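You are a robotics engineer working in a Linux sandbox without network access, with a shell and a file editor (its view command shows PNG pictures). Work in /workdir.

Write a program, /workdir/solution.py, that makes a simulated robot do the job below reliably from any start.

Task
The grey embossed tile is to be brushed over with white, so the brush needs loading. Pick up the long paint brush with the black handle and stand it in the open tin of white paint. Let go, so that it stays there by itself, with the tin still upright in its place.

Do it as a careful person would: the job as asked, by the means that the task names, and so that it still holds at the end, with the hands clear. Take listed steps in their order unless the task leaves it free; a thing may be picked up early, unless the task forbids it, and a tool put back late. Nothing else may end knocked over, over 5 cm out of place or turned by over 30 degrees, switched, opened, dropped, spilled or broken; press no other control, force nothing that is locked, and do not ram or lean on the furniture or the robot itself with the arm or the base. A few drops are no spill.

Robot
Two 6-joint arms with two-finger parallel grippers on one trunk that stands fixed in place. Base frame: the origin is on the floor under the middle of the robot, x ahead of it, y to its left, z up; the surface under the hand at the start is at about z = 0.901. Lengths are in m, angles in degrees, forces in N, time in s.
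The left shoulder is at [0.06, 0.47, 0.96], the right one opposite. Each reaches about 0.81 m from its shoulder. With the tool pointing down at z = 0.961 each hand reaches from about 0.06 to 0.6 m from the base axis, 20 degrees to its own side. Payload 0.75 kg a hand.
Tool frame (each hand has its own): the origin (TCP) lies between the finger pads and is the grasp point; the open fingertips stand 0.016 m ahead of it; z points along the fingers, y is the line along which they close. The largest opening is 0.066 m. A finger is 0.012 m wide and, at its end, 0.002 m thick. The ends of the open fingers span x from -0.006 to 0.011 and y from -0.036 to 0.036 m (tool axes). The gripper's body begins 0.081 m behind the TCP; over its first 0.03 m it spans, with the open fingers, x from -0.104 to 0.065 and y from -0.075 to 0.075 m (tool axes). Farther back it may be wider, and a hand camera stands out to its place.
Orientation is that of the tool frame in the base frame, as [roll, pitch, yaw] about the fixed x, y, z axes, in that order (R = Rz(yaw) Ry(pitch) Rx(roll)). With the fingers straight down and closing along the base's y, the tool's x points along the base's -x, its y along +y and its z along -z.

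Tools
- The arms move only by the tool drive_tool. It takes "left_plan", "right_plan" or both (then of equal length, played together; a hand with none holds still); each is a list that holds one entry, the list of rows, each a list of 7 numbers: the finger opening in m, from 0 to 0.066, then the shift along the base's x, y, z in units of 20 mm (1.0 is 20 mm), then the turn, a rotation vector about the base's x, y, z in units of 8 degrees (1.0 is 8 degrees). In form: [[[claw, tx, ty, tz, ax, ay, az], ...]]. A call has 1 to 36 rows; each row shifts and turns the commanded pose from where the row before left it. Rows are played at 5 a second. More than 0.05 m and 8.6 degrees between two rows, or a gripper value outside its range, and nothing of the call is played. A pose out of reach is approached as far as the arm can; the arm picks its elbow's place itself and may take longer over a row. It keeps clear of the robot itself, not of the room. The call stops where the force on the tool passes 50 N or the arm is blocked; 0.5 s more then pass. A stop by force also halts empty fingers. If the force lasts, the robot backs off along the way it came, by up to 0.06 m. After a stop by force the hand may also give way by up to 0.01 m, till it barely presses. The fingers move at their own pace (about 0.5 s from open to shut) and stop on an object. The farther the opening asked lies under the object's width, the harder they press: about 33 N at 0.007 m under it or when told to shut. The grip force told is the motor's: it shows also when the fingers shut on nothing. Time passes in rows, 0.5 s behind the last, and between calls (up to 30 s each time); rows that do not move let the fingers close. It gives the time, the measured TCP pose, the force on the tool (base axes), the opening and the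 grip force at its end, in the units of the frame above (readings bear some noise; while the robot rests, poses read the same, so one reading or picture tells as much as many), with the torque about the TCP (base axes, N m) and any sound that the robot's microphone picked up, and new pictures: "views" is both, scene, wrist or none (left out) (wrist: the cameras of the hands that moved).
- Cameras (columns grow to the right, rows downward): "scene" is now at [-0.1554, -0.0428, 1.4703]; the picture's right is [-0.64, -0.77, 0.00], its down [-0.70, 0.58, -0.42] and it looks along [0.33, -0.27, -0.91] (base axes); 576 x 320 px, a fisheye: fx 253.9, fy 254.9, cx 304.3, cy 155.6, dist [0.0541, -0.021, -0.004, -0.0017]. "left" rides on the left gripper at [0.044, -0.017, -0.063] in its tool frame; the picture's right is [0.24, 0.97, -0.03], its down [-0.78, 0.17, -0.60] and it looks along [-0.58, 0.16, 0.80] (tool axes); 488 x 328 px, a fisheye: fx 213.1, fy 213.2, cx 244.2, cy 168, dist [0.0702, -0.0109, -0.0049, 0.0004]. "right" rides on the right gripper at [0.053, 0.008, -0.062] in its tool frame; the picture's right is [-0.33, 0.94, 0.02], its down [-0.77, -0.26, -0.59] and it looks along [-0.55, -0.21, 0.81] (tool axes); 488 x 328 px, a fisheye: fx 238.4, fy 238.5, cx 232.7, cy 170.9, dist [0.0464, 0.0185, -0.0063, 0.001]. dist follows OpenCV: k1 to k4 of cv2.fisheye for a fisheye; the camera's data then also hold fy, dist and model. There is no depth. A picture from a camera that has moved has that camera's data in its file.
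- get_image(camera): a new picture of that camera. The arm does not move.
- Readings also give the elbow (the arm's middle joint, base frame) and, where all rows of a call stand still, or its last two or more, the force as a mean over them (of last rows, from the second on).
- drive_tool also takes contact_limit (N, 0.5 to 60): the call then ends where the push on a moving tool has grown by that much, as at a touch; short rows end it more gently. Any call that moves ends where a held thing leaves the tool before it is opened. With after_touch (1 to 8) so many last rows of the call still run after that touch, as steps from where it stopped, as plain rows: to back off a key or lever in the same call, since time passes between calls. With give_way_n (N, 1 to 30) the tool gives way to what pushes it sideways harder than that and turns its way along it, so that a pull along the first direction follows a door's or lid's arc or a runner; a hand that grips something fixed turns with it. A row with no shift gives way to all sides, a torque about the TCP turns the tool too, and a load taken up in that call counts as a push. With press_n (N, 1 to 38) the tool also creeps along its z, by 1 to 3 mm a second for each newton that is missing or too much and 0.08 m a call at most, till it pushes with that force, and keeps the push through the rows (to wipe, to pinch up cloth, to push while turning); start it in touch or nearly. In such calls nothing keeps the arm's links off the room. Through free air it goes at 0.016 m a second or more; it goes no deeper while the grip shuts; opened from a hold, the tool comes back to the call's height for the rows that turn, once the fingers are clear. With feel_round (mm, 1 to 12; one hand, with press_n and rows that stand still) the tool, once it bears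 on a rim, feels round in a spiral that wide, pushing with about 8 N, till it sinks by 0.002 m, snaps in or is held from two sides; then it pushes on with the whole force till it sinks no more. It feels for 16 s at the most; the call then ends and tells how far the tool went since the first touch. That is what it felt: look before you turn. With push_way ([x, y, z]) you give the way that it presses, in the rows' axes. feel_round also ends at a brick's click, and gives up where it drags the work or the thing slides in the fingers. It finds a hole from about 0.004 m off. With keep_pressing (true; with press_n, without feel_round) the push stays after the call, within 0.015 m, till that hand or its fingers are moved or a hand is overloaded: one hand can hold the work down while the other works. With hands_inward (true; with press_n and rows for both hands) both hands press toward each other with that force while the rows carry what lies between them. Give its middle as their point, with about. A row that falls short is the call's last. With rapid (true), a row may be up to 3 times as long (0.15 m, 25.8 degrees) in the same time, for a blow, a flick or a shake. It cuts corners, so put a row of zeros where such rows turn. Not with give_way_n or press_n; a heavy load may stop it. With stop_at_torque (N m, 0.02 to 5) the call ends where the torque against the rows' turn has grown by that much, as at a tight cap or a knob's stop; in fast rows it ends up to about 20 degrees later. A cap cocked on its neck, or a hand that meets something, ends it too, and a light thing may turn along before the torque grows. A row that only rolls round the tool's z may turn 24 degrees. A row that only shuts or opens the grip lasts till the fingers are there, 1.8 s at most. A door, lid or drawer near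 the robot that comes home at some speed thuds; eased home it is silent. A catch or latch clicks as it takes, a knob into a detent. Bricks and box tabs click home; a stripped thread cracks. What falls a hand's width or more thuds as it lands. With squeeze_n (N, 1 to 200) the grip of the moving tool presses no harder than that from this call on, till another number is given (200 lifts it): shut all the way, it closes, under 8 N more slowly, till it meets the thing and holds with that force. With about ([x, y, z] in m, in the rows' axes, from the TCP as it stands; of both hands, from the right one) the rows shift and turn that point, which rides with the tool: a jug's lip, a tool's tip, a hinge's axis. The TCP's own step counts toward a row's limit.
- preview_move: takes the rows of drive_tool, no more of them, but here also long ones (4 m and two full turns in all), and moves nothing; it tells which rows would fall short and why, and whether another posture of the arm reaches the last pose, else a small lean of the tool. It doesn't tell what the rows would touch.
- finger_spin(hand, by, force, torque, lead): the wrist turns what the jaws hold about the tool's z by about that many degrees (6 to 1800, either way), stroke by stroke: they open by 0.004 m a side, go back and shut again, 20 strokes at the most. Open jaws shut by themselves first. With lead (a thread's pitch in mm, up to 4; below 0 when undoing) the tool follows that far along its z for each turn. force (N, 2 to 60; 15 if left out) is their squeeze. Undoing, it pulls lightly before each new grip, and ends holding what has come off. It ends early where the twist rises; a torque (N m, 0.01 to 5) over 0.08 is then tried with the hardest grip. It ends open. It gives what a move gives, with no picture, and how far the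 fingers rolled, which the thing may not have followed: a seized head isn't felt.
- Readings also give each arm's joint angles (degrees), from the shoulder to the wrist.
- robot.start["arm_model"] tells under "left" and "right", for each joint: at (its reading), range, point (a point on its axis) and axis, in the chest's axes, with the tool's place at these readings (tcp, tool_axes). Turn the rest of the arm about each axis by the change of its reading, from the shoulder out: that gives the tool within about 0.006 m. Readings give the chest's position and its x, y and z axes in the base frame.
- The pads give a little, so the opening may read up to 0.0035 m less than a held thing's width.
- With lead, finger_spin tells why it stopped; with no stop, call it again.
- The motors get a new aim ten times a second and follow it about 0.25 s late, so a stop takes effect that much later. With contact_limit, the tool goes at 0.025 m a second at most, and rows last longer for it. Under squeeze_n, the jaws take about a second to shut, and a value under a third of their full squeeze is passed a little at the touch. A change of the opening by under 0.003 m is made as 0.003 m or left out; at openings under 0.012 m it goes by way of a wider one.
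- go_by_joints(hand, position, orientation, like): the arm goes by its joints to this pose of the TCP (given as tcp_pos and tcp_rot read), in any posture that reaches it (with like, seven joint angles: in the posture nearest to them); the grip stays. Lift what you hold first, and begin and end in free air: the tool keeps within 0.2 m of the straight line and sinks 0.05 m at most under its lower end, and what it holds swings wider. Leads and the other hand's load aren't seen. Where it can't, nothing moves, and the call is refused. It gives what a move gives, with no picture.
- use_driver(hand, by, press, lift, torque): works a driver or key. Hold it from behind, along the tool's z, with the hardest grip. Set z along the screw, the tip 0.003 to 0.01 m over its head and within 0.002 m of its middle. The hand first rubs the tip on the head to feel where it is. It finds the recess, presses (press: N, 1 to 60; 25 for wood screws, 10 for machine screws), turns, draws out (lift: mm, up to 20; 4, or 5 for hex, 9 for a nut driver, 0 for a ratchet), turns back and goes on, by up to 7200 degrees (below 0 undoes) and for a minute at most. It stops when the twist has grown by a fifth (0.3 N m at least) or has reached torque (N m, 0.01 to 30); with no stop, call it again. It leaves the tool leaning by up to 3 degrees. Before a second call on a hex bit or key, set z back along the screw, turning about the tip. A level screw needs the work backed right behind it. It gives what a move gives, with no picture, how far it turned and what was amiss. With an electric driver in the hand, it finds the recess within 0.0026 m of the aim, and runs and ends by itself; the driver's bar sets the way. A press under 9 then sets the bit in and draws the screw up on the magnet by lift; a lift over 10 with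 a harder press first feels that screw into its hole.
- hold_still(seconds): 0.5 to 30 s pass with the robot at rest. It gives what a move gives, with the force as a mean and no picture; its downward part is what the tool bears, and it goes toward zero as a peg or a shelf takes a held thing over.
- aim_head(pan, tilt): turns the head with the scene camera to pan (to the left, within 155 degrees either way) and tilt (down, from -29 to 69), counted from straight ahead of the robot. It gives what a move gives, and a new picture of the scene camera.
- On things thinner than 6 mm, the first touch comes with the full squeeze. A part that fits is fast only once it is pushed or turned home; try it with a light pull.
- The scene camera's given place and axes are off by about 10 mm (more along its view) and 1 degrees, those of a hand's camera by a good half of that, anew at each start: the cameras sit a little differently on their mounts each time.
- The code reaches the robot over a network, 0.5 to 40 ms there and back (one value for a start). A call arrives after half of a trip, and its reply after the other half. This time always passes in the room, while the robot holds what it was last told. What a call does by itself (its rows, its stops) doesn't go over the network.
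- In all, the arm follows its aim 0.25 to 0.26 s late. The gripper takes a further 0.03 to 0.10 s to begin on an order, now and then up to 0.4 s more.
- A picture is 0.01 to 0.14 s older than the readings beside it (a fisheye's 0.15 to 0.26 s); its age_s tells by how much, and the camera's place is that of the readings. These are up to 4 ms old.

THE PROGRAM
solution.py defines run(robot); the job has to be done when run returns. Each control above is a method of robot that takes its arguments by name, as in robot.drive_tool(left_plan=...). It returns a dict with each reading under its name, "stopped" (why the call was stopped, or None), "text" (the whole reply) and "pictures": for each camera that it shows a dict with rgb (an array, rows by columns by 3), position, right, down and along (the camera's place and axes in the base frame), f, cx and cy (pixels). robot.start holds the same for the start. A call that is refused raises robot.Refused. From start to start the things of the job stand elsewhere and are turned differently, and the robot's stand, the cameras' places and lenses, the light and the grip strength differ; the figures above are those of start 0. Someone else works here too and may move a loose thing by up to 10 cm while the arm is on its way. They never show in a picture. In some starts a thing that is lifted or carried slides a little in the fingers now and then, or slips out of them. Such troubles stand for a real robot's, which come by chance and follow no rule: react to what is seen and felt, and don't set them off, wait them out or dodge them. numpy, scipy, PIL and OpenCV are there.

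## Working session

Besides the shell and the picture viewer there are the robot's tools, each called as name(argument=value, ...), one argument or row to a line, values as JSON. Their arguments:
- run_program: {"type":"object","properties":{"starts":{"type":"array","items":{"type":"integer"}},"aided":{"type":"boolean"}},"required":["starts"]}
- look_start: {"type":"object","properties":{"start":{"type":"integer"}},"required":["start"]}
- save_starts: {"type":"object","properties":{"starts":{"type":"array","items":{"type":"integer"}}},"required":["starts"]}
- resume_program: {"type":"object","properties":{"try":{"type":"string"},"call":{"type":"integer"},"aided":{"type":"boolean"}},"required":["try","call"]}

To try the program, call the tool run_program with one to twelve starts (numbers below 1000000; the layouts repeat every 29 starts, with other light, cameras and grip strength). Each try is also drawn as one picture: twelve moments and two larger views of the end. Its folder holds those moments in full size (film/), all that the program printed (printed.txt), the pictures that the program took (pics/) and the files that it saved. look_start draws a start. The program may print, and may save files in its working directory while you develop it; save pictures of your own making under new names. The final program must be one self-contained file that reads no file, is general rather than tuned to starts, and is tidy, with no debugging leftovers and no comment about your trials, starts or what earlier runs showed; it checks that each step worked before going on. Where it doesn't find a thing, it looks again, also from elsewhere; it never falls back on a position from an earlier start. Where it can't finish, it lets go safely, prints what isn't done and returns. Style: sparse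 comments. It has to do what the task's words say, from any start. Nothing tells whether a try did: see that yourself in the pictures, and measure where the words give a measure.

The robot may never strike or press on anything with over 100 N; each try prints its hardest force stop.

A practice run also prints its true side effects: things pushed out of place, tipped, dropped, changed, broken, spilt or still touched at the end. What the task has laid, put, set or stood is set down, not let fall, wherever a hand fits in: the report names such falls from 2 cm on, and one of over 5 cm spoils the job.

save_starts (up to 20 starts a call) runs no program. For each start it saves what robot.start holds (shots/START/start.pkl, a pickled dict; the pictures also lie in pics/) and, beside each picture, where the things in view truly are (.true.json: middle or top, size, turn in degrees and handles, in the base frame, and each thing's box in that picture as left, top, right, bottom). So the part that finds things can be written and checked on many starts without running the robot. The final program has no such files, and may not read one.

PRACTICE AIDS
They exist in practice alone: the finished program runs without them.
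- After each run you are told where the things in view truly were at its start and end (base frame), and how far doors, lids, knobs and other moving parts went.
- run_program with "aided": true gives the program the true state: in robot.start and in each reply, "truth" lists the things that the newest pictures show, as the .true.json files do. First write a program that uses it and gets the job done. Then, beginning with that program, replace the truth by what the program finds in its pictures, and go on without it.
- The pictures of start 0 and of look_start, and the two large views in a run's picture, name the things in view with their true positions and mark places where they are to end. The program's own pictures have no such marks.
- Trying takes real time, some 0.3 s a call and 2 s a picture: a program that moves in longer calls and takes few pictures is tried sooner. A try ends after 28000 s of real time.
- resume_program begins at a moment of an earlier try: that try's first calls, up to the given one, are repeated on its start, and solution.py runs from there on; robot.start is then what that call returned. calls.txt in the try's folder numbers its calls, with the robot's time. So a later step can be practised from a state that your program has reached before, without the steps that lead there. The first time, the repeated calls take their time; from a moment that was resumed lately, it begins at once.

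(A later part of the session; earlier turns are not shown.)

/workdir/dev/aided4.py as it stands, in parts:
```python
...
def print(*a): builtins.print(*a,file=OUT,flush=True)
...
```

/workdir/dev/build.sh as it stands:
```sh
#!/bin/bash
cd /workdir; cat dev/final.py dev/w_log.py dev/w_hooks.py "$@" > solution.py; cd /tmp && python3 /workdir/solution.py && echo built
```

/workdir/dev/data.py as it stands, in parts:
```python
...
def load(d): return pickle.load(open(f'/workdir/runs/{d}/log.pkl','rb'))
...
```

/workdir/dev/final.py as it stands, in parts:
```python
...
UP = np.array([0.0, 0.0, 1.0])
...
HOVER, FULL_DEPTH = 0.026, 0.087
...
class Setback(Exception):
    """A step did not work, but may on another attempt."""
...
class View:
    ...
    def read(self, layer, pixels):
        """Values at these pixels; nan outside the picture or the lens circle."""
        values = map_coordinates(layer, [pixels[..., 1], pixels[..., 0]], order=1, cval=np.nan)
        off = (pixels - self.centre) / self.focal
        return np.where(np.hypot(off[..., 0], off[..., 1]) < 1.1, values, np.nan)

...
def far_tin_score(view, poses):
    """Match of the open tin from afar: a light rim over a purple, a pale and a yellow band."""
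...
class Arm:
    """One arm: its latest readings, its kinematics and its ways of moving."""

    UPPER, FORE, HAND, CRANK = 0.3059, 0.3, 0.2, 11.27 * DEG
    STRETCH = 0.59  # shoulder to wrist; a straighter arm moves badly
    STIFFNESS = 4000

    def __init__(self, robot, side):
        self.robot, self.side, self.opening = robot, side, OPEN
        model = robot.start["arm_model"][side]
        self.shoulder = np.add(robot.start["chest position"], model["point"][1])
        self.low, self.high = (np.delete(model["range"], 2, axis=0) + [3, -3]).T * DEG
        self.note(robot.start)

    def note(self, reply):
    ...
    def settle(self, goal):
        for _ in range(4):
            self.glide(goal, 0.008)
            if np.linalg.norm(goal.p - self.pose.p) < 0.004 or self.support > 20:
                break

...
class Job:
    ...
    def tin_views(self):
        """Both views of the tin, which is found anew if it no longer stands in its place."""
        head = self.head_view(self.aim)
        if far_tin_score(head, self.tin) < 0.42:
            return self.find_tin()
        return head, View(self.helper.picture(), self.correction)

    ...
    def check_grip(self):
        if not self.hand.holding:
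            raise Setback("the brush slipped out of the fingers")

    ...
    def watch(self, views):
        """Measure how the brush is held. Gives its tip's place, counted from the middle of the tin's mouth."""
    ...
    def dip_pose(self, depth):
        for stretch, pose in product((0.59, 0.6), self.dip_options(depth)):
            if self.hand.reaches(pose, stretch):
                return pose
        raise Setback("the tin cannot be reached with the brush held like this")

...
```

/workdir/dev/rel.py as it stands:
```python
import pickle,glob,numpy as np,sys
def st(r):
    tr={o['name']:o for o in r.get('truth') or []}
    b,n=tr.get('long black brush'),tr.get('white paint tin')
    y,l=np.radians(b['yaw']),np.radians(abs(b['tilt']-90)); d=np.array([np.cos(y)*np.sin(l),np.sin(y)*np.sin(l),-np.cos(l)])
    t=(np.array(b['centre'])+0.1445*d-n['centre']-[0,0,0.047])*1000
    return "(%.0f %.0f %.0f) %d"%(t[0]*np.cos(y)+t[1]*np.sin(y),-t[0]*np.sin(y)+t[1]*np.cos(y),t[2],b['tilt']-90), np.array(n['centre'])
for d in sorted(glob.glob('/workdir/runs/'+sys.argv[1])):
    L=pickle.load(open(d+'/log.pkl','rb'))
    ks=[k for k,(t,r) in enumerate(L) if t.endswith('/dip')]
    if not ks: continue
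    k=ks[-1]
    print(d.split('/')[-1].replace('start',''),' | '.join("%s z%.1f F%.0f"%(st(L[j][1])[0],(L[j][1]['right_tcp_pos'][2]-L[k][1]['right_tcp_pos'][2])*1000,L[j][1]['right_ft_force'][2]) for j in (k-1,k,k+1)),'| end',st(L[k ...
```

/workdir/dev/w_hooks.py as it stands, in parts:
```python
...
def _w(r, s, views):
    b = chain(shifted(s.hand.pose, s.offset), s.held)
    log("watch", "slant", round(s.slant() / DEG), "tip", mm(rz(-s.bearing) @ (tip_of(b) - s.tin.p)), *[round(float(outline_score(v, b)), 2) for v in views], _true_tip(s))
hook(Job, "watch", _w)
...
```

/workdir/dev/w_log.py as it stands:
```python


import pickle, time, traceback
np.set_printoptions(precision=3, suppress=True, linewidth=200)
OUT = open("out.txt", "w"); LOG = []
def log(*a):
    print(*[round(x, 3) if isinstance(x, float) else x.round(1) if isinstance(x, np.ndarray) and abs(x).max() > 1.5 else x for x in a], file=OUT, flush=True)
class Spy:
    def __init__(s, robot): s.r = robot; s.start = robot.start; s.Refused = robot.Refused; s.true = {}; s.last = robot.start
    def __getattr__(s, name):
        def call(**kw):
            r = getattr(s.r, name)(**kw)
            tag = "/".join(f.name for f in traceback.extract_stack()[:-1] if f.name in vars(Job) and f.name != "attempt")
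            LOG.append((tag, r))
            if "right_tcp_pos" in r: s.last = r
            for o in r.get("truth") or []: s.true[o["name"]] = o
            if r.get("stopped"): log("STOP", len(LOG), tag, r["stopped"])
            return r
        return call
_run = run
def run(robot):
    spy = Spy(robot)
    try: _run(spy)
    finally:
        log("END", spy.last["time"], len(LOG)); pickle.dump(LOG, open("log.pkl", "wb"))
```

run_program(
  starts=[103,113,95,88,91,112,97,100],
  aided=true,
)

```text
start 103: the program ran to its end; ended at 101 s after 50 calls; force stops 0; side effects: none; picture: runs/018_start103/film.png
truly, at the start (base frame, m): long black brush middle [0.486, -0.117, 0.899], turned 112.0 degrees; white paint tin middle [0.667, 0.087, 0.938], turned -97.0 degrees; two-tier stand middle [1.299, -0.068, 1.041], turned 27.0 degrees; lid middle [0.535, -0.438, 1.064], turned 42.0 degrees
truly, at the end (base frame, m): long black brush middle [0.638, 0.045, 1.013], turned 55.0 degrees; white paint tin middle [0.667, 0.087, 0.938], turned -97.0 degrees; two-tier stand middle [1.299, -0.068, 1.041], turned 27.0 degrees; lid middle [0.535, -0.438, 1.064], turned 42.0 degrees; spray can middle [0.535, -0.438, 0.98], turned 42.0 degrees
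The brush stands in the tin of white paint.

start 113: the program ran to its end; ended at 233 s after 148 calls; force stops 0; side effects: none; picture: runs/018_start113/film.png
truly, at the start (base frame, m): long black brush middle [0.466, -0.152, 0.91], turned -92.0 degrees; white paint tin middle [0.564, -0.078, 0.949], turned -92.0 degrees; two-tier stand middle [1.255, -0.309, 1.052], turned 173.0 degrees; pillar candle middle [0.611, 0.531, 0.958], turned -59.0 degrees; lid middle [0.72, -0.124, 1.092], turned -163.0 degrees
truly, at the end (base frame, m): long black brush middle [0.541, -0.127, 1.027], turned 65.0 degrees; white paint tin middle [0.564, -0.078, 0.949], turned -92.0 degrees; two-tier stand middle [1.255, -0.309, 1.052], turned 173.0 degrees; pillar candle middle [0.611, 0.531, 0.958], turned -59.0 degrees
Setback: stopped in row 5 (right hand): the held thing left the tool.
Setback: stopped in row 5 (right hand): the held thing left the tool.
Setback: stopped in row 4 (right hand): the held thing left the tool.
The brush stands in the tin of white paint.

start 95: the program ran to its end; ended at 97 s after 53 calls; force stops 0; side effects: none; picture: runs/018_start95/film.png
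truly, at the start (base frame, m): long black brush middle [0.442, -0.145, 0.903], turned -106.0 degrees; white paint tin middle [0.588, 0.015, 0.943], turned -85.0 degrees; two-tier stand middle [1.254, -0.162, 1.046], turned -89.0 degrees; pillar candle middle [0.588, 0.55, 0.955], turned -54.0 degrees
truly, at the end (base frame, m): long black brush middle [0.561, -0.03, 1.019], turned 58.0 degrees; white paint tin middle [0.588, 0.015, 0.943], turned -85.0 degrees; two-tier stand middle [1.254, -0.162, 1.046], turned -89.0 degrees; bookend middle [0.539, -0.514, 0.978], turned 180.0 degrees; pillar candle middle [0.588, 0.55, 0.955], turned -54.0 degrees
The brush stands in the tin of white paint.

start 88: the program ran to its end; ended at 100 s after 54 calls; force stops 0; side effects: none; picture: runs/018_start88/film.png
truly, at the start (base frame, m): long black brush middle [0.345, -0.261, 0.916], turned 106.0 degrees; white paint tin middle [0.571, -0.104, 0.955], turned -97.0 degrees; two-tier stand middle [1.229, -0.385, 1.058], turned 158.0 degrees; pillar candle middle [0.686, 0.512, 0.964], turned -52.0 degrees
truly, at the end (base frame, m): long black brush middle [0.538, -0.145, 1.032], turned 52.0 degrees; white paint tin middle [0.571, -0.104, 0.955], turned -97.0 degrees; two-tier stand middle [1.229, -0.385, 1.058], turned 158.0 degrees
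The brush stands in the tin of white paint.

start 91: the program ran to its end; ended at 103 s after 51 calls; force stops 0; side effects: none; picture: runs/018_start91/film.png
truly, at the start (base frame, m): long black brush middle [0.307, -0.247, 0.899], turned 86.0 degrees; white paint tin middle [0.522, -0.067, 0.938], turned -92.0 degrees; two-tier stand middle [1.067, -0.249, 1.041], turned 58.0 degrees; pillar candle middle [0.554, 0.512, 0.953], turned -90.0 degrees; wooden plaque middle [0.594, 0.315, 0.9], turned -42.0 degrees
truly, at the end (base frame, m): long black brush middle [0.497, -0.115, 1.014], turned 63.0 degrees; white paint tin middle [0.522, -0.068, 0.938], turned -92.0 degrees; two-tier stand middle [1.067, -0.249, 1.041], turned 58.0 degrees; pillar candle middle [0.554, 0.512, 0.953], turned -90.0 degrees
The brush stands in the tin of white paint.

start 112: the program ran to its end; ended at 121 s after 64 calls; force stops 0; side effects: none; picture: runs/018_start112/film.png
truly, at the start (base frame, m): long black brush middle [0.455, -0.15, 0.914], turned 98.0 degrees; white paint tin middle [0.56, -0.096, 0.954], turned -93.0 degrees; two-tier stand middle [1.232, -0.298, 1.057], turned -77.0 degrees; pillar candle middle [0.692, 0.467, 0.968], turned -120.0 degrees
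truly, at the end (base frame, m): long black brush middle [0.53, -0.138, 1.03], turned 55.0 degrees; white paint tin middle [0.56, -0.096, 0.954], turned -93.0 degrees; two-tier stand middle [1.232, -0.298, 1.057], turned -77.0 degrees
Setback: the brush is no longer where it was seen.
The brush stands in the tin of white paint.

start 97: the program ran to its end; ended at 103 s after 51 calls; force stops 0; side effects: none; picture: runs/018_start97/film.png
truly, at the start (base frame, m): long black brush middle [0.449, -0.051, 0.898], turned 134.0 degrees; white paint tin middle [0.576, 0.028, 0.937], turned -85.0 degrees; two-tier stand middle [1.193, 0.039, 1.04], turned 64.0 degrees; glue stick middle [0.611, 0.243, 0.939], turned 51.0 degrees
truly, at the end (base frame, m): long black brush middle [0.552, -0.019, 1.013], turned 65.0 degrees; white paint tin middle [0.576, 0.028, 0.937], turned -85.0 degrees; two-tier stand middle [1.193, 0.039, 1.04], turned 64.0 degrees; pillar candle middle [0.533, 0.616, 0.954], turned -131.0 degrees
The brush stands in the tin of white paint.

start 100: the program ran to its end; ended at 128 s after 69 calls; force stops 0; side effects: none; picture: runs/018_start100/film.png
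truly, at the start (base frame, m): long black brush middle [0.404, -0.079, 0.908], turned 88.0 degrees; white paint tin middle [0.563, 0.052, 0.948], turned -91.0 degrees; two-tier stand middle [1.081, -0.036, 1.051], turned -115.0 degrees
truly, at the end (base frame, m): long black brush middle [0.544, 0.005, 1.022], turned 67.0 degrees; white paint tin middle [0.563, 0.052, 0.948], turned -91.0 degrees; two-tier stand middle [1.081, -0.036, 1.051], turned -115.0 degrees
Setback: the brush is no longer where it was seen.
The brush stands in the tin of white paint.
```

```bash
cd /workdir && python3 dev/rel.py '018*'; for d in runs/018*; do echo $d $(grep -c watch $d/out.txt) $(grep -h '^stand' $d/out.txt | tail -1) $(grep -h '^grip' $d/out.txt); done
```

```text
018_100 (14 1 -52) 31 z37.5 F5 | (27 5 -89) 31 z0.0 F4 | (34 -1 -90) 36 z1.2 F1 | end (34 -1 -90) 36 w 0.0129 tin 0
018_103 (14 -2 -55) 31 z31.5 F3 | (23 4 -89) 29 z0.0 F3 | (34 -0 -89) 36 z-1.3 F4 | end (34 -0 -89) 36 w 0.0133 tin 0
018_112 (18 -0 -51) 33 z35.6 F6 | (29 1 -87) 33 z0.0 F6 | (35 0 -86) 37 z-0.9 F7 | end (35 0 -86) 37 w 0.0126 tin 0
018_113 (18 -4 -56) 30 z31.7 F6 | (28 -3 -87) 30 z0.0 F8 | (35 -1 -84) 38 z-6.6 F4 | end (35 0 -84) 38 w 0.0126 tin 0
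018_88 (16 9 -51) 31 z37.4 F6 | (27 11 -88) 31 z0.0 F6 | (34 1 -85) 37 z0.1 F4 | end (34 2 -85) 37 w 0.0131 tin 0
018_91 (17 -0 -49) 32 z37.9 F7 | (27 0 -87) 32 z0.0 F6 | (35 1 -87) 37 z0.1 F-0 | end (35 1 -86) 37 w 0.0128 tin 1
018_95 (16 1 -54) 30 z21.8 F4 | (17 -1 -88) 21 z0.0 F3 | (34 -1 -86) 37 z0.2 F3 | end (34 -1 -86) 37 w 0.0135 tin 0
018_97 (15 2 -58) 32 z32.5 F5 | (28 4 -88) 33 z0.0 F5 | (34 2 -86) 37 z-2.1 F4 | end (34 2 -86) 37 w 0.0124 tin 0
runs/018_start100 3 stand 0.63 upright 0.69 grip 2
runs/018_start103 3 stand 0.78 upright 0.78 grip 24
runs/018_start112 3 stand 0.84 upright 0.63 grip 0
runs/018_start113 3 stand 0.89 upright 0.68 grip -3 grip -11 grip 11 grip 4
runs/018_start88 3 stand 0.89 upright 0.73 grip 4
runs/018_start91 3 stand 0.6 upright 0.71 grip 13
runs/018_start95 3 stand 0.83 upright 0.62 grip 19
runs/018_start97 3 stand 0.77 upright 0.69 grip 13
```

```bash
cd /workdir && python3 - <<'E'
import pickle,glob,numpy as np
rows=[]
for d in sorted(glob.glob('runs/01[1-8]_*')):
    L=pickle.load(open(d+'/log.pkl','rb')); out=[]
    for k,(t,r) in enumerate(L[:-4]):
        if t.endswith('/grip') and L[k+1][0].endswith('pick_up') and 0.005<r['right_gripper_width']<0.02 and L[k+1][1]['right_gripper_width']<0.02:
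            s=[j for j in (1,2,3) if L[k+j][1].get('stopped')]
            out.append((bool(s),r['right_finger_force'],r['right_gripper_width'],s[0] if s else 0))
    if out: rows.append((d[5:].replace('start',''),out))
clean=[o[0][1] for n,o in rows if not any(x[0] for x in o)]
print('no slip: starts',len(clean),'finger force',np.percentile(clean,[0,25,50,75,100]))
for n,o in rows:
    if any(x[0] for x in o): print(n,'force',o[0][1],' '.join(('SLIP%d'%x[3] if x[0] else 'ok')+'/%.1f'%(1000*x[2]) for x in o))
L=pickle.load(open('runs/018_start113/log.pkl','rb'))
print([r['text'][:420] for t,r in L if r.get('stopped')][0])
E
```

```text
no slip: starts 33 finger force [29.8 32.5 32.9 33.1 33.6]
011_12 force 32.5 SLIP2/13.3 ok/12.6
011_45 force 33.4 ok/13.8 SLIP2/13.9 ok/13.8 ok/13.7 SLIP2/13.8 ok/13.7 ok/13.8 ok/13.8 ok/13.9 ok/13.8 ok/13.7 ok/13.8 ok/13.7
012_45 force 32.4 SLIP1/13.9 ok/13.9
013_39 force 32.9 ok/10.7 SLIP1/13.5 ok/13.5
014_59 force 33.0 SLIP1/13.9 SLIP2/12.9
017_81 force 33.0 SLIP1/13.2 SLIP1/13.2 ok/13.2
017_82 force 33.2 SLIP1/12.9 SLIP2/12.9 ok/12.9
017_84 force 33.6 SLIP3/9.3 ok/11.7 SLIP1/12.0 ok/11.7
018_113 force 33.1 SLIP1/12.3 SLIP2/11.9 SLIP1/12.9 ok/12.6
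time: 38.0
left_tcp_pos: [0.5556, 0.1656, 1.2214]
left_tcp_rot: [175.2, -80.0, -75.2]
left_ft_force: [0.5, -0.8, -0.4]
left_wrist_torque: [0.08, 0.04, -0.15]
left_gripper_width: 0.0661
left_finger_force: 0.0
left_joint angles: [13.4, 24.5, 0.0, 56.4, 75.7, 69.1, 104.6]
left_elbow: [0.234, 0.428, 1.2079]
right_tcp_pos: [0.4609, -0.1283, 0.9538]
right_tcp_rot: [173.6, -10.8, 92.1]
right_ft_force: [-2.6, -3.0, -1.1]
rig
```

```bash
cd /workdir && python3 - <<'E'
import ast,re
s=open('dev/final.py').read(); t=ast.parse(s)
names={n.name for n in ast.walk(t) if isinstance(n,(ast.FunctionDef,ast.ClassDef))}|{n.id for n in ast.walk(t) if isinstance(n,ast.Name) and isinstance(n.ctx,ast.Store)}
print('used once only:',[n for n in names if len(re.findall(r'\b'+n+r'\b',s))<2])
print(re.findall(r'open\(|truth|pickle|start \d|trial',s))
E
sed -n 17,54p dev/final.py; sed -n 444,460p dev/final.py; sed -n 644,774p dev/final.py
```

```text
used once only: ['run']
[]
TABLE = 0.901  # nominal; the grip goes by touch and the dip by heights seen against the tin

# Brush: half width and half thickness at stations counted from the bristle tip.
# Its frame lies at station GRIP, with x toward the bristles and y along their width.
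BRISTLES, NECK, GRIP, LENGTH = 0.0375, 0.0755, 0.17, 0.289
STATIONS = np.array([0.0, BRISTLES, NECK, 0.085, 0.1, 0.115, 0.13, 0.155, 0.19, 0.24, LENGTH])
HALF_WIDTH = np.array([19.5, 17.0, 15.8, 13.8, 10.3, 8.3, 7.6, 6.9, 6.1, 5.0, 3.6]) / 1000
HALF_THICK = np.array([3.0, 5.0, 7.4, 7.4, 7.4, 7.4, 7.3, 6.9, 6.1, 5.0, 3.6]) / 1000
HANDLE = np.geomspace(0.082, 0.28, 20)
HANDLE_WIDTH = np.interp(HANDLE, STATIONS, HALF_WIDTH)
BESIDE_HANDLE = np.outer([-1, 1], HANDLE_WIDTH + 0.014)

# Tin: its frame lies in the middle of its mouth, z up.
TIN_RADIUS, TIN_HEIGHT, MOUTH_RADIUS = 0.0435, 0.094, 0.0395
HOVER, FULL_DEPTH = 0.026, 0.087
LEANS = (32, 30, 34, 28, 26, 36, 24, 22, 20, 18)  # best first: just short of resting on the rim

OPEN, AJAR, PAD_GIVE = 0.066, 0.046, 0.0007
FINGERTIP = np.array([0.0, 0.0, 0.016])
HAND_HULL = np.array(
    [(x, side * y, z) for y, z in ((0.026, 0.016), (0.042, -0.016), (0.058, -0.048))
     for x in (-0.01, 0.01) for side in (-1, 1)]
    + list(product(np.linspace(-0.104, 0.065, 5), np.linspace(-0.075, 0.075, 5), (-0.081, -0.111))))

# Grasps as (shift toward the bristles, pitch, roll, yaw), best first. The pitch of a dipping grasp
# lets a level hand hold the brush at its lean; a fetching grasp only moves it to a better place.
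DIPPING_GRASPS = sorted(
    product((0, -0.012, 0.012, 0.02), (30, 25, 20), (0, 7, -7, 14, -14), (0, 8, -8)),
    key=lambda g: np.linalg.norm(np.subtract(g, (0, 30, 0, 0)) / (0.012, 7, 9, 5)))
FETCHING_GRASPS = sorted(
    product((0, 0.03, -0.02, 0.055, -0.04), (0, 12, -12, 25, -25), range(-32, 33, 4), (0, 8, -8)),
    key=lambda g: np.linalg.norm(np.divide(g, (0.03, 15, 5, 5))))

HEAD_AIMS = ((-10, 45), (-30, 55), (15, 55), (-10, 68))
ATTEMPTS = 14

Pose = namedtuple("Pose", "p R")
Fit = namedtuple("Fit", "pose score")
    def set_opening(self, opening):
        self.opening = opening
        self.play([self.pose] * 3)

    def touch_table(self):
        """Sink in small steps until the hand stalls under a load; joint friction gives one or the other."""
        stalls = 0
        for _ in range(30):
            height = self.pose.p[2]
            self.play([shifted(self.pose, -0.003 * UP)])
            stalls = stalls + 1 if height - self.pose.p[2] < 0.0006 else 0
            if self.support > (16, 9.5, 7)[min(stalls, 2)] or stalls > 8:
                if self.support > 14:
                    self.play([shifted(self.pose, (self.support - 10) / self.STIFFNESS * UP)])
                return
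        raise Setback("the fingers found no table")

        hand.swing(hand.drawn_in(shifted(pose, 0.29 * UP), 0.56), like=pose)
        hand.swing(hand.drawn_in(shifted(pose, 0.14 * UP), 0.58))
        hand.settle(hand.drawn_in(shifted(pose, 0.05 * UP), 0.58))
        hand.touch_table()

    def slant(self):
        """The angle by which the held brush's bristles lead the fingers."""
        return np.arctan2(self.held.R[2, 0], -self.held.R[0, 0])

    def watch(self, views):
        """Measure how the brush is held. Gives its tip's place, counted from the middle of the tin's mouth."""
        self.check_grip()
        hand = self.hand.pose
        expected = chain(shifted(hand, self.offset), self.held)
        fit = held_fit(views, expected, 0)
        brush, score = fit if fit.score > 0.56 else best([fit, held_fit(views, expected, 90)])
        if score < 0.42:
            raise Setback("the held brush is not clearly seen")
        fingers = brush.p + brush.R @ [self.gripped_at(), 0, 0.008]
        self.offset = fingers - hand.p
        self.held = chain(inverse(Pose(fingers, hand.R)), brush)
        return tip_of(brush) - self.tin.p

    def dip_options(self, depth):
        """Tool poses clear of the table that put the bristle tip this far below the rim, on its slanting way down."""
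        for lean in LEANS:
            tip = self.tin.p + rz(self.bearing) @ [max(depth, 0) * np.tan(lean * DEG) / 2, 0, -depth]
            R = camera_up(self.bearing, (90 + lean) * DEG - self.slant())
            seen = Pose(tip - R @ tip_of(self.held), R)
            if placed(seen, HAND_HULL)[:, 2].min() > self.tin.p[2] - TIN_HEIGHT + 0.02:
                yield shifted(seen, -self.offset)

    def dip_pose(self, depth):
        for stretch, pose in product((0.59, 0.6), self.dip_options(depth)):
            if self.hand.reaches(pose, stretch):
                return pose
        raise Setback("the tin cannot be reached with the brush held like this")

    def line_up(self):
        """Carry the brush to the tin and steer until its tip is seen right over the mouth."""
        hand = self.hand
        # Come with the wrist bent, and from beside the head camera's line of sight.
        self.bearing = max(azimuth(self.tin.p - hand.shoulder) + 20 * DEG, azimuth(self.tin.p) + 57 * DEG)
        R = camera_up(self.bearing, 91 * DEG)
        for short in (0.13, 0.05):
            tip = self.tin.p + rz(self.bearing) @ [-short, 0, 0.07]
            hand.swing(hand.drawn_in(Pose(tip - R @ tip_of(self.held) - self.offset, R), 0.575))
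        self.watch(self.find_tin())
        # A straighter wrist reaches farther.
        for _ in range(4):
            if not any(hand.reaches(pose, 0.582) for pose in self.dip_options(FULL_DEPTH)):
                self.bearing -= 3 * DEG
        hand.settle(self.dip_pose(-2 * HOVER))
        self.watch(self.tin_views())
        for _ in range(4):
            hand.settle(self.dip_pose(-HOVER))
            if np.linalg.norm(self.watch(self.tin_views()) - HOVER * UP) < 0.01:
                return
        raise Setback("the brush does not stay lined up with the tin")

    def dip(self):
        hand = self.hand
        entry, halfway, bottom = (self.dip_pose(depth) for depth in (0.012, 0.05, FULL_DEPTH))
        for pose in (entry, halfway):
            hand.settle(pose)
            self.check_grip()
            if np.linalg.norm(pose.p - hand.pose.p) > 0.015:
                raise Setback("the brush does not go into the tin")
        self.held = None
        hand.glide(bottom, 0.008)

    def let_go(self):
        """Leave the brush in the tin or on the table, and take the hand out of the way."""
        hand = self.hand
        if self.held and hand.holding:
            self.lay_down()
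        self.held = None
        if hand.pose.R[2, 0] > 0.6:
            # At the tin the handle leans toward the hand, so back off before rising.
            hand.set_opening(0.025)
            hand.set_opening(OPEN)
            for back, up in ((0.08, 0.035), (0.09, 0.09)):
                away = rz(azimuth(hand.pose.R[:, 2])) @ [-back, 0, up]
                hand.glide(hand.drawn_in(shifted(hand.pose, away)), 0.01)
        elif hand.opening < AJAR:
            hand.set_opening(AJAR)
        hand.rise()
        hand.park()

    def is_done(self):
        if self.earlier is None:
            return False
        views = self.head_view(self.aim), View(self.helper.picture(), self.correction)
        upright = search(partial(far_tin_score, views[0]), self.tin, [0.03, 0.03, 0, 0, 0, 0], 1000, 4)
        return upright.score > 0.4 and standing_score(views, self.earlier, upright.pose) > 0.33

    def attempt(self):
        self.earlier = self.find_tin()
        brush = self.find_brush()
        self.first_place = self.first_place or brush
        if self.pick_up(brush):
            self.line_up()
            self.dip()

    def work(self):
        """Gives None once the job is seen to be done, else what stood in the way."""
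        trouble = "the brush did not stay in the tin"
        for remaining in range(ATTEMPTS, -1, -1):
            try:
                if self.tin is None:
                    self.helper.park()
                self.let_go()
                if self.is_done():
                    return None
                if remaining:
                    self.attempt()
            except (Setback, self.robot.Refused) as setback:
                trouble = str(setback)
                print(f"Setback: {trouble}.")
            except NotFound as missing:
                return str(missing)
        return trouble


def run(robot):
    job = Job(robot)
    trouble = job.work()
    try:
        job.let_go()
        job.helper.park()
    except (Setback, robot.Refused) as setback:
```

```bash
cd /workdir && python3 - <<'E'
s=open('dev/final.py').read()
def rep(a,b):
    global s
    assert s.count(a)==1,a
    s=s.replace(a,b)
rep("HOVER, FULL_DEPTH = 0.026, 0.087\n","HOVER, ENTRY_DEPTH, FULL_DEPTH = 0.026, 0.012, 0.087\n")
rep('''        entry, halfway, bottom = (self.dip_pose(depth) for depth in (0.012, 0.05, FULL_DEPTH))
        for pose in (entry, halfway):
            hand.settle(pose)
            self.check_grip()
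            if np.linalg.norm(pose.p - hand.pose.p) > 0.015:
                raise Setback("the brush does not go into the tin")
''','''        entry, halfway, bottom = (self.dip_pose(depth) for depth in (ENTRY_DEPTH, 0.05, FULL_DEPTH))
        hand.settle(entry)
        if np.linalg.norm(self.watch(self.tin_views()) + ENTRY_DEPTH * UP) > 0.016:
            raise Setback("the bristles are not in the tin's mouth")
        hand.settle(halfway)
        self.check_grip()
        if np.linalg.norm(halfway.p - hand.pose.p) > 0.015:
            raise Setback("the brush does not go into the tin")
''')
rep('''            except NotFound as missing:
                return str(missing)
''','''            except NotFound as missing:
                trouble = str(missing)
                if not self.held:  # else the hand may have been in the way
                    break
''')
rep('''        """Sink in small steps until the hand stalls under a load; joint friction gives one or the other."""''','''        """Sink until the hand stalls under a load (joint friction gives only one of the two), then ease off."""''')
rep("    STIFFNESS = 4000\n","    STIFFNESS = 4000  # N per m\n")
open('dev/final.py','w').write(s)
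h=open('dev/w_hooks.py').read().replace('log("watch", "slant"','log("watch", round(float(far_tin_score(views[0], s.tin)), 2), "slant"')
open('dev/w_hooks.py','w').write(h)
E
awk 'length>120' dev/final.py; dev/build.sh
```

```text
built
```

run_program(
  starts=[132,109,117,99],
  aided=true,
)

```text
start 132: the program ran to its end; ended at 108 s after 56 calls; force stops 0; side effects: none; picture: runs/019_start132/film.png
truly, at the start (base frame, m): long black brush middle [0.486, -0.117, 0.899], turned 112.0 degrees; white paint tin middle [0.667, 0.087, 0.938], turned -97.0 degrees; two-tier stand middle [1.299, -0.068, 1.041], turned 27.0 degrees; lid middle [0.535, -0.438, 1.064], turned 42.0 degrees; spray can middle [0.535, -0.438, 0.98], turned 42.0 degrees
truly, at the end (base frame, m): long black brush middle [0.636, 0.04, 1.016], turned 56.0 degrees; white paint tin middle [0.667, 0.087, 0.938], turned -97.0 degrees; two-tier stand middle [1.299, -0.068, 1.041], turned 27.0 degrees; lid middle [0.535, -0.438, 1.064], turned 42.0 degrees; spray can middle [0.535, -0.438, 0.98], turned 42.0 degrees
The brush stands in the tin of white paint.

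start 109: the program ran to its end; ended at 169 s after 106 calls; force stops 0; side effects: none; picture: runs/019_start109/film.png
truly, at the start (base frame, m): long black brush middle [0.377, -0.261, 0.912], turned -115.0 degrees; white paint tin middle [0.554, -0.026, 0.951], turned -96.0 degrees; two-tier stand middle [1.132, -0.209, 1.054], turned -158.0 degrees; glue bottle middle [0.511, -0.463, 0.992], turned 32.0 degrees
truly, at the end (base frame, m): long black brush middle [0.53, -0.071, 1.026], turned 62.0 degrees; white paint tin middle [0.554, -0.026, 0.951], turned -96.0 degrees; two-tier stand middle [1.132, -0.209, 1.054], turned -158.0 degrees; glue bottle middle [0.511, -0.463, 0.992], turned 32.0 degrees
Setback: stopped in row 7 (right hand): the held thing left the tool.
Setback: stopped in row 4 (right hand): the held thing left the tool.
The brush stands in the tin of white paint.

start 117: the program ran to its end; ended at 167 s after 103 calls; force stops 0; side effects: none; picture: runs/019_start117/film.png
truly, at the start (base frame, m): long black brush middle [0.345, -0.261, 0.916], turned 106.0 degrees; white paint tin middle [0.571, -0.104, 0.955], turned -97.0 degrees; two-tier stand middle [1.229, -0.385, 1.058], turned 158.0 degrees; pillar candle middle [0.686, 0.512, 0.964], turned -52.0 degrees
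truly, at the end (base frame, m): long black brush middle [0.54, -0.145, 1.03], turned 54.0 degrees; white paint tin middle [0.571, -0.104, 0.955], turned -97.0 degrees; two-tier stand middle [1.229, -0.385, 1.058], turned 158.0 degrees
Setback: stopped in row 4 (right hand): the held thing left the tool.
The brush stands in the tin of white paint.

start 99: the program ran to its end; ended at 108 s after 53 calls; force stops 0; side effects: none; picture: runs/019_start99/film.png
truly, at the start (base frame, m): long black brush middle [0.371, -0.225, 0.901], turned 132.0 degrees; white paint tin middle [0.558, 0.038, 0.94], turned -84.0 degrees; two-tier stand middle [1.129, -0.053, 1.043], turned -172.0 degrees; lid middle [0.547, -0.428, 1.083], turned 9.0 degrees; pillar candle middle [0.574, 0.614, 0.956], turned -31.0 degrees; furniture polish can middle [0.547, -0.428, 0.991], turned 9.0 degrees; wooden plaque middle [0.566, 0.389, 0.902], turned -113.0 degrees
truly, at the end (base frame, m): long black brush middle [0.545, -0.016, 1.018], turned 75.0 degrees; white paint tin middle [0.558, 0.038, 0.94], turned -84.0 degrees; two-tier stand middle [1.129, -0.053, 1.043], turned -172.0 degrees; lid middle [0.547, -0.428, 1.083], turned 9.0 degrees; furniture polish can middle [0.547, -0.428, 0.991], turned 9.0 degrees; pillar candle middle [0.574, 0.614, 0.956], turned -31.0 degrees; wooden plaque middle [0.566, 0.389, 0.902], turned -113.0 degrees
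The brush stands in the tin of white paint.
```

```bash
cd /workdir && python3 dev/rel.py '019*'; for d in runs/019*; do echo $d; grep -h '^watch' $d/out.txt | tail -2; done
```

```text
019_109 (14 1 -52) 32 z35.4 F6 | (30 -0 -88) 34 z0.0 F6 | (34 0 -89) 36 z0.0 F-1 | end (34 0 -89) 36 w 0.0125 tin 0
019_117 (15 -0 -49) 32 z37.5 F6 | (28 4 -87) 32 z0.0 F6 | (34 1 -89) 36 z0.4 F5 | end (34 1 -89) 36 w 0.0125 tin 0
019_132 (14 -4 -59) 29 z30.7 F3 | (27 0 -88) 30 z0.0 F4 | (35 -1 -84) 38 z-2.5 F3 | end (34 -1 -83) 38 w 0.013 tin 0
019_99 (25 -7 -46) 32 z39.2 F4 | (29 -7 -87) 30 z0.0 F4 | (34 -1 -83) 38 z0.7 F2 | end (34 -1 -83) 38 w 0.0127 tin 0
runs/019_start109
watch 0.76 slant 27 tip [-1  1 25] 0.68 0.56 true [-2  2 24] 32
watch 0.74 slant 27 tip [  2  -1 -12] 0.67 0.62 true [  2  -1 -15] 32
runs/019_start117
watch 0.83 slant 26 tip [-1  2 20] 0.65 0.65 true [-1  0 21] 31
watch 0.83 slant 27 tip [ 1  2 -8] 0.66 0.73 true [  3   1 -11] 32
runs/019_start132
watch 0.8 slant 28 tip [-2 -3 20] 0.71 0.64 true [ 0 -7 19] 29
watch 0.78 slant 27 tip [  2   0 -13] 0.76 0.64 true [  4  -3 -14] 30
runs/019_start99
watch 0.76 slant 38 tip [ 1 -5 29] 0.65 0.63 true [ 5 -3 27] 31
watch 0.78 slant 39 tip [  9   2 -12] 0.66 0.65 true [ 10   1 -13] 31
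```

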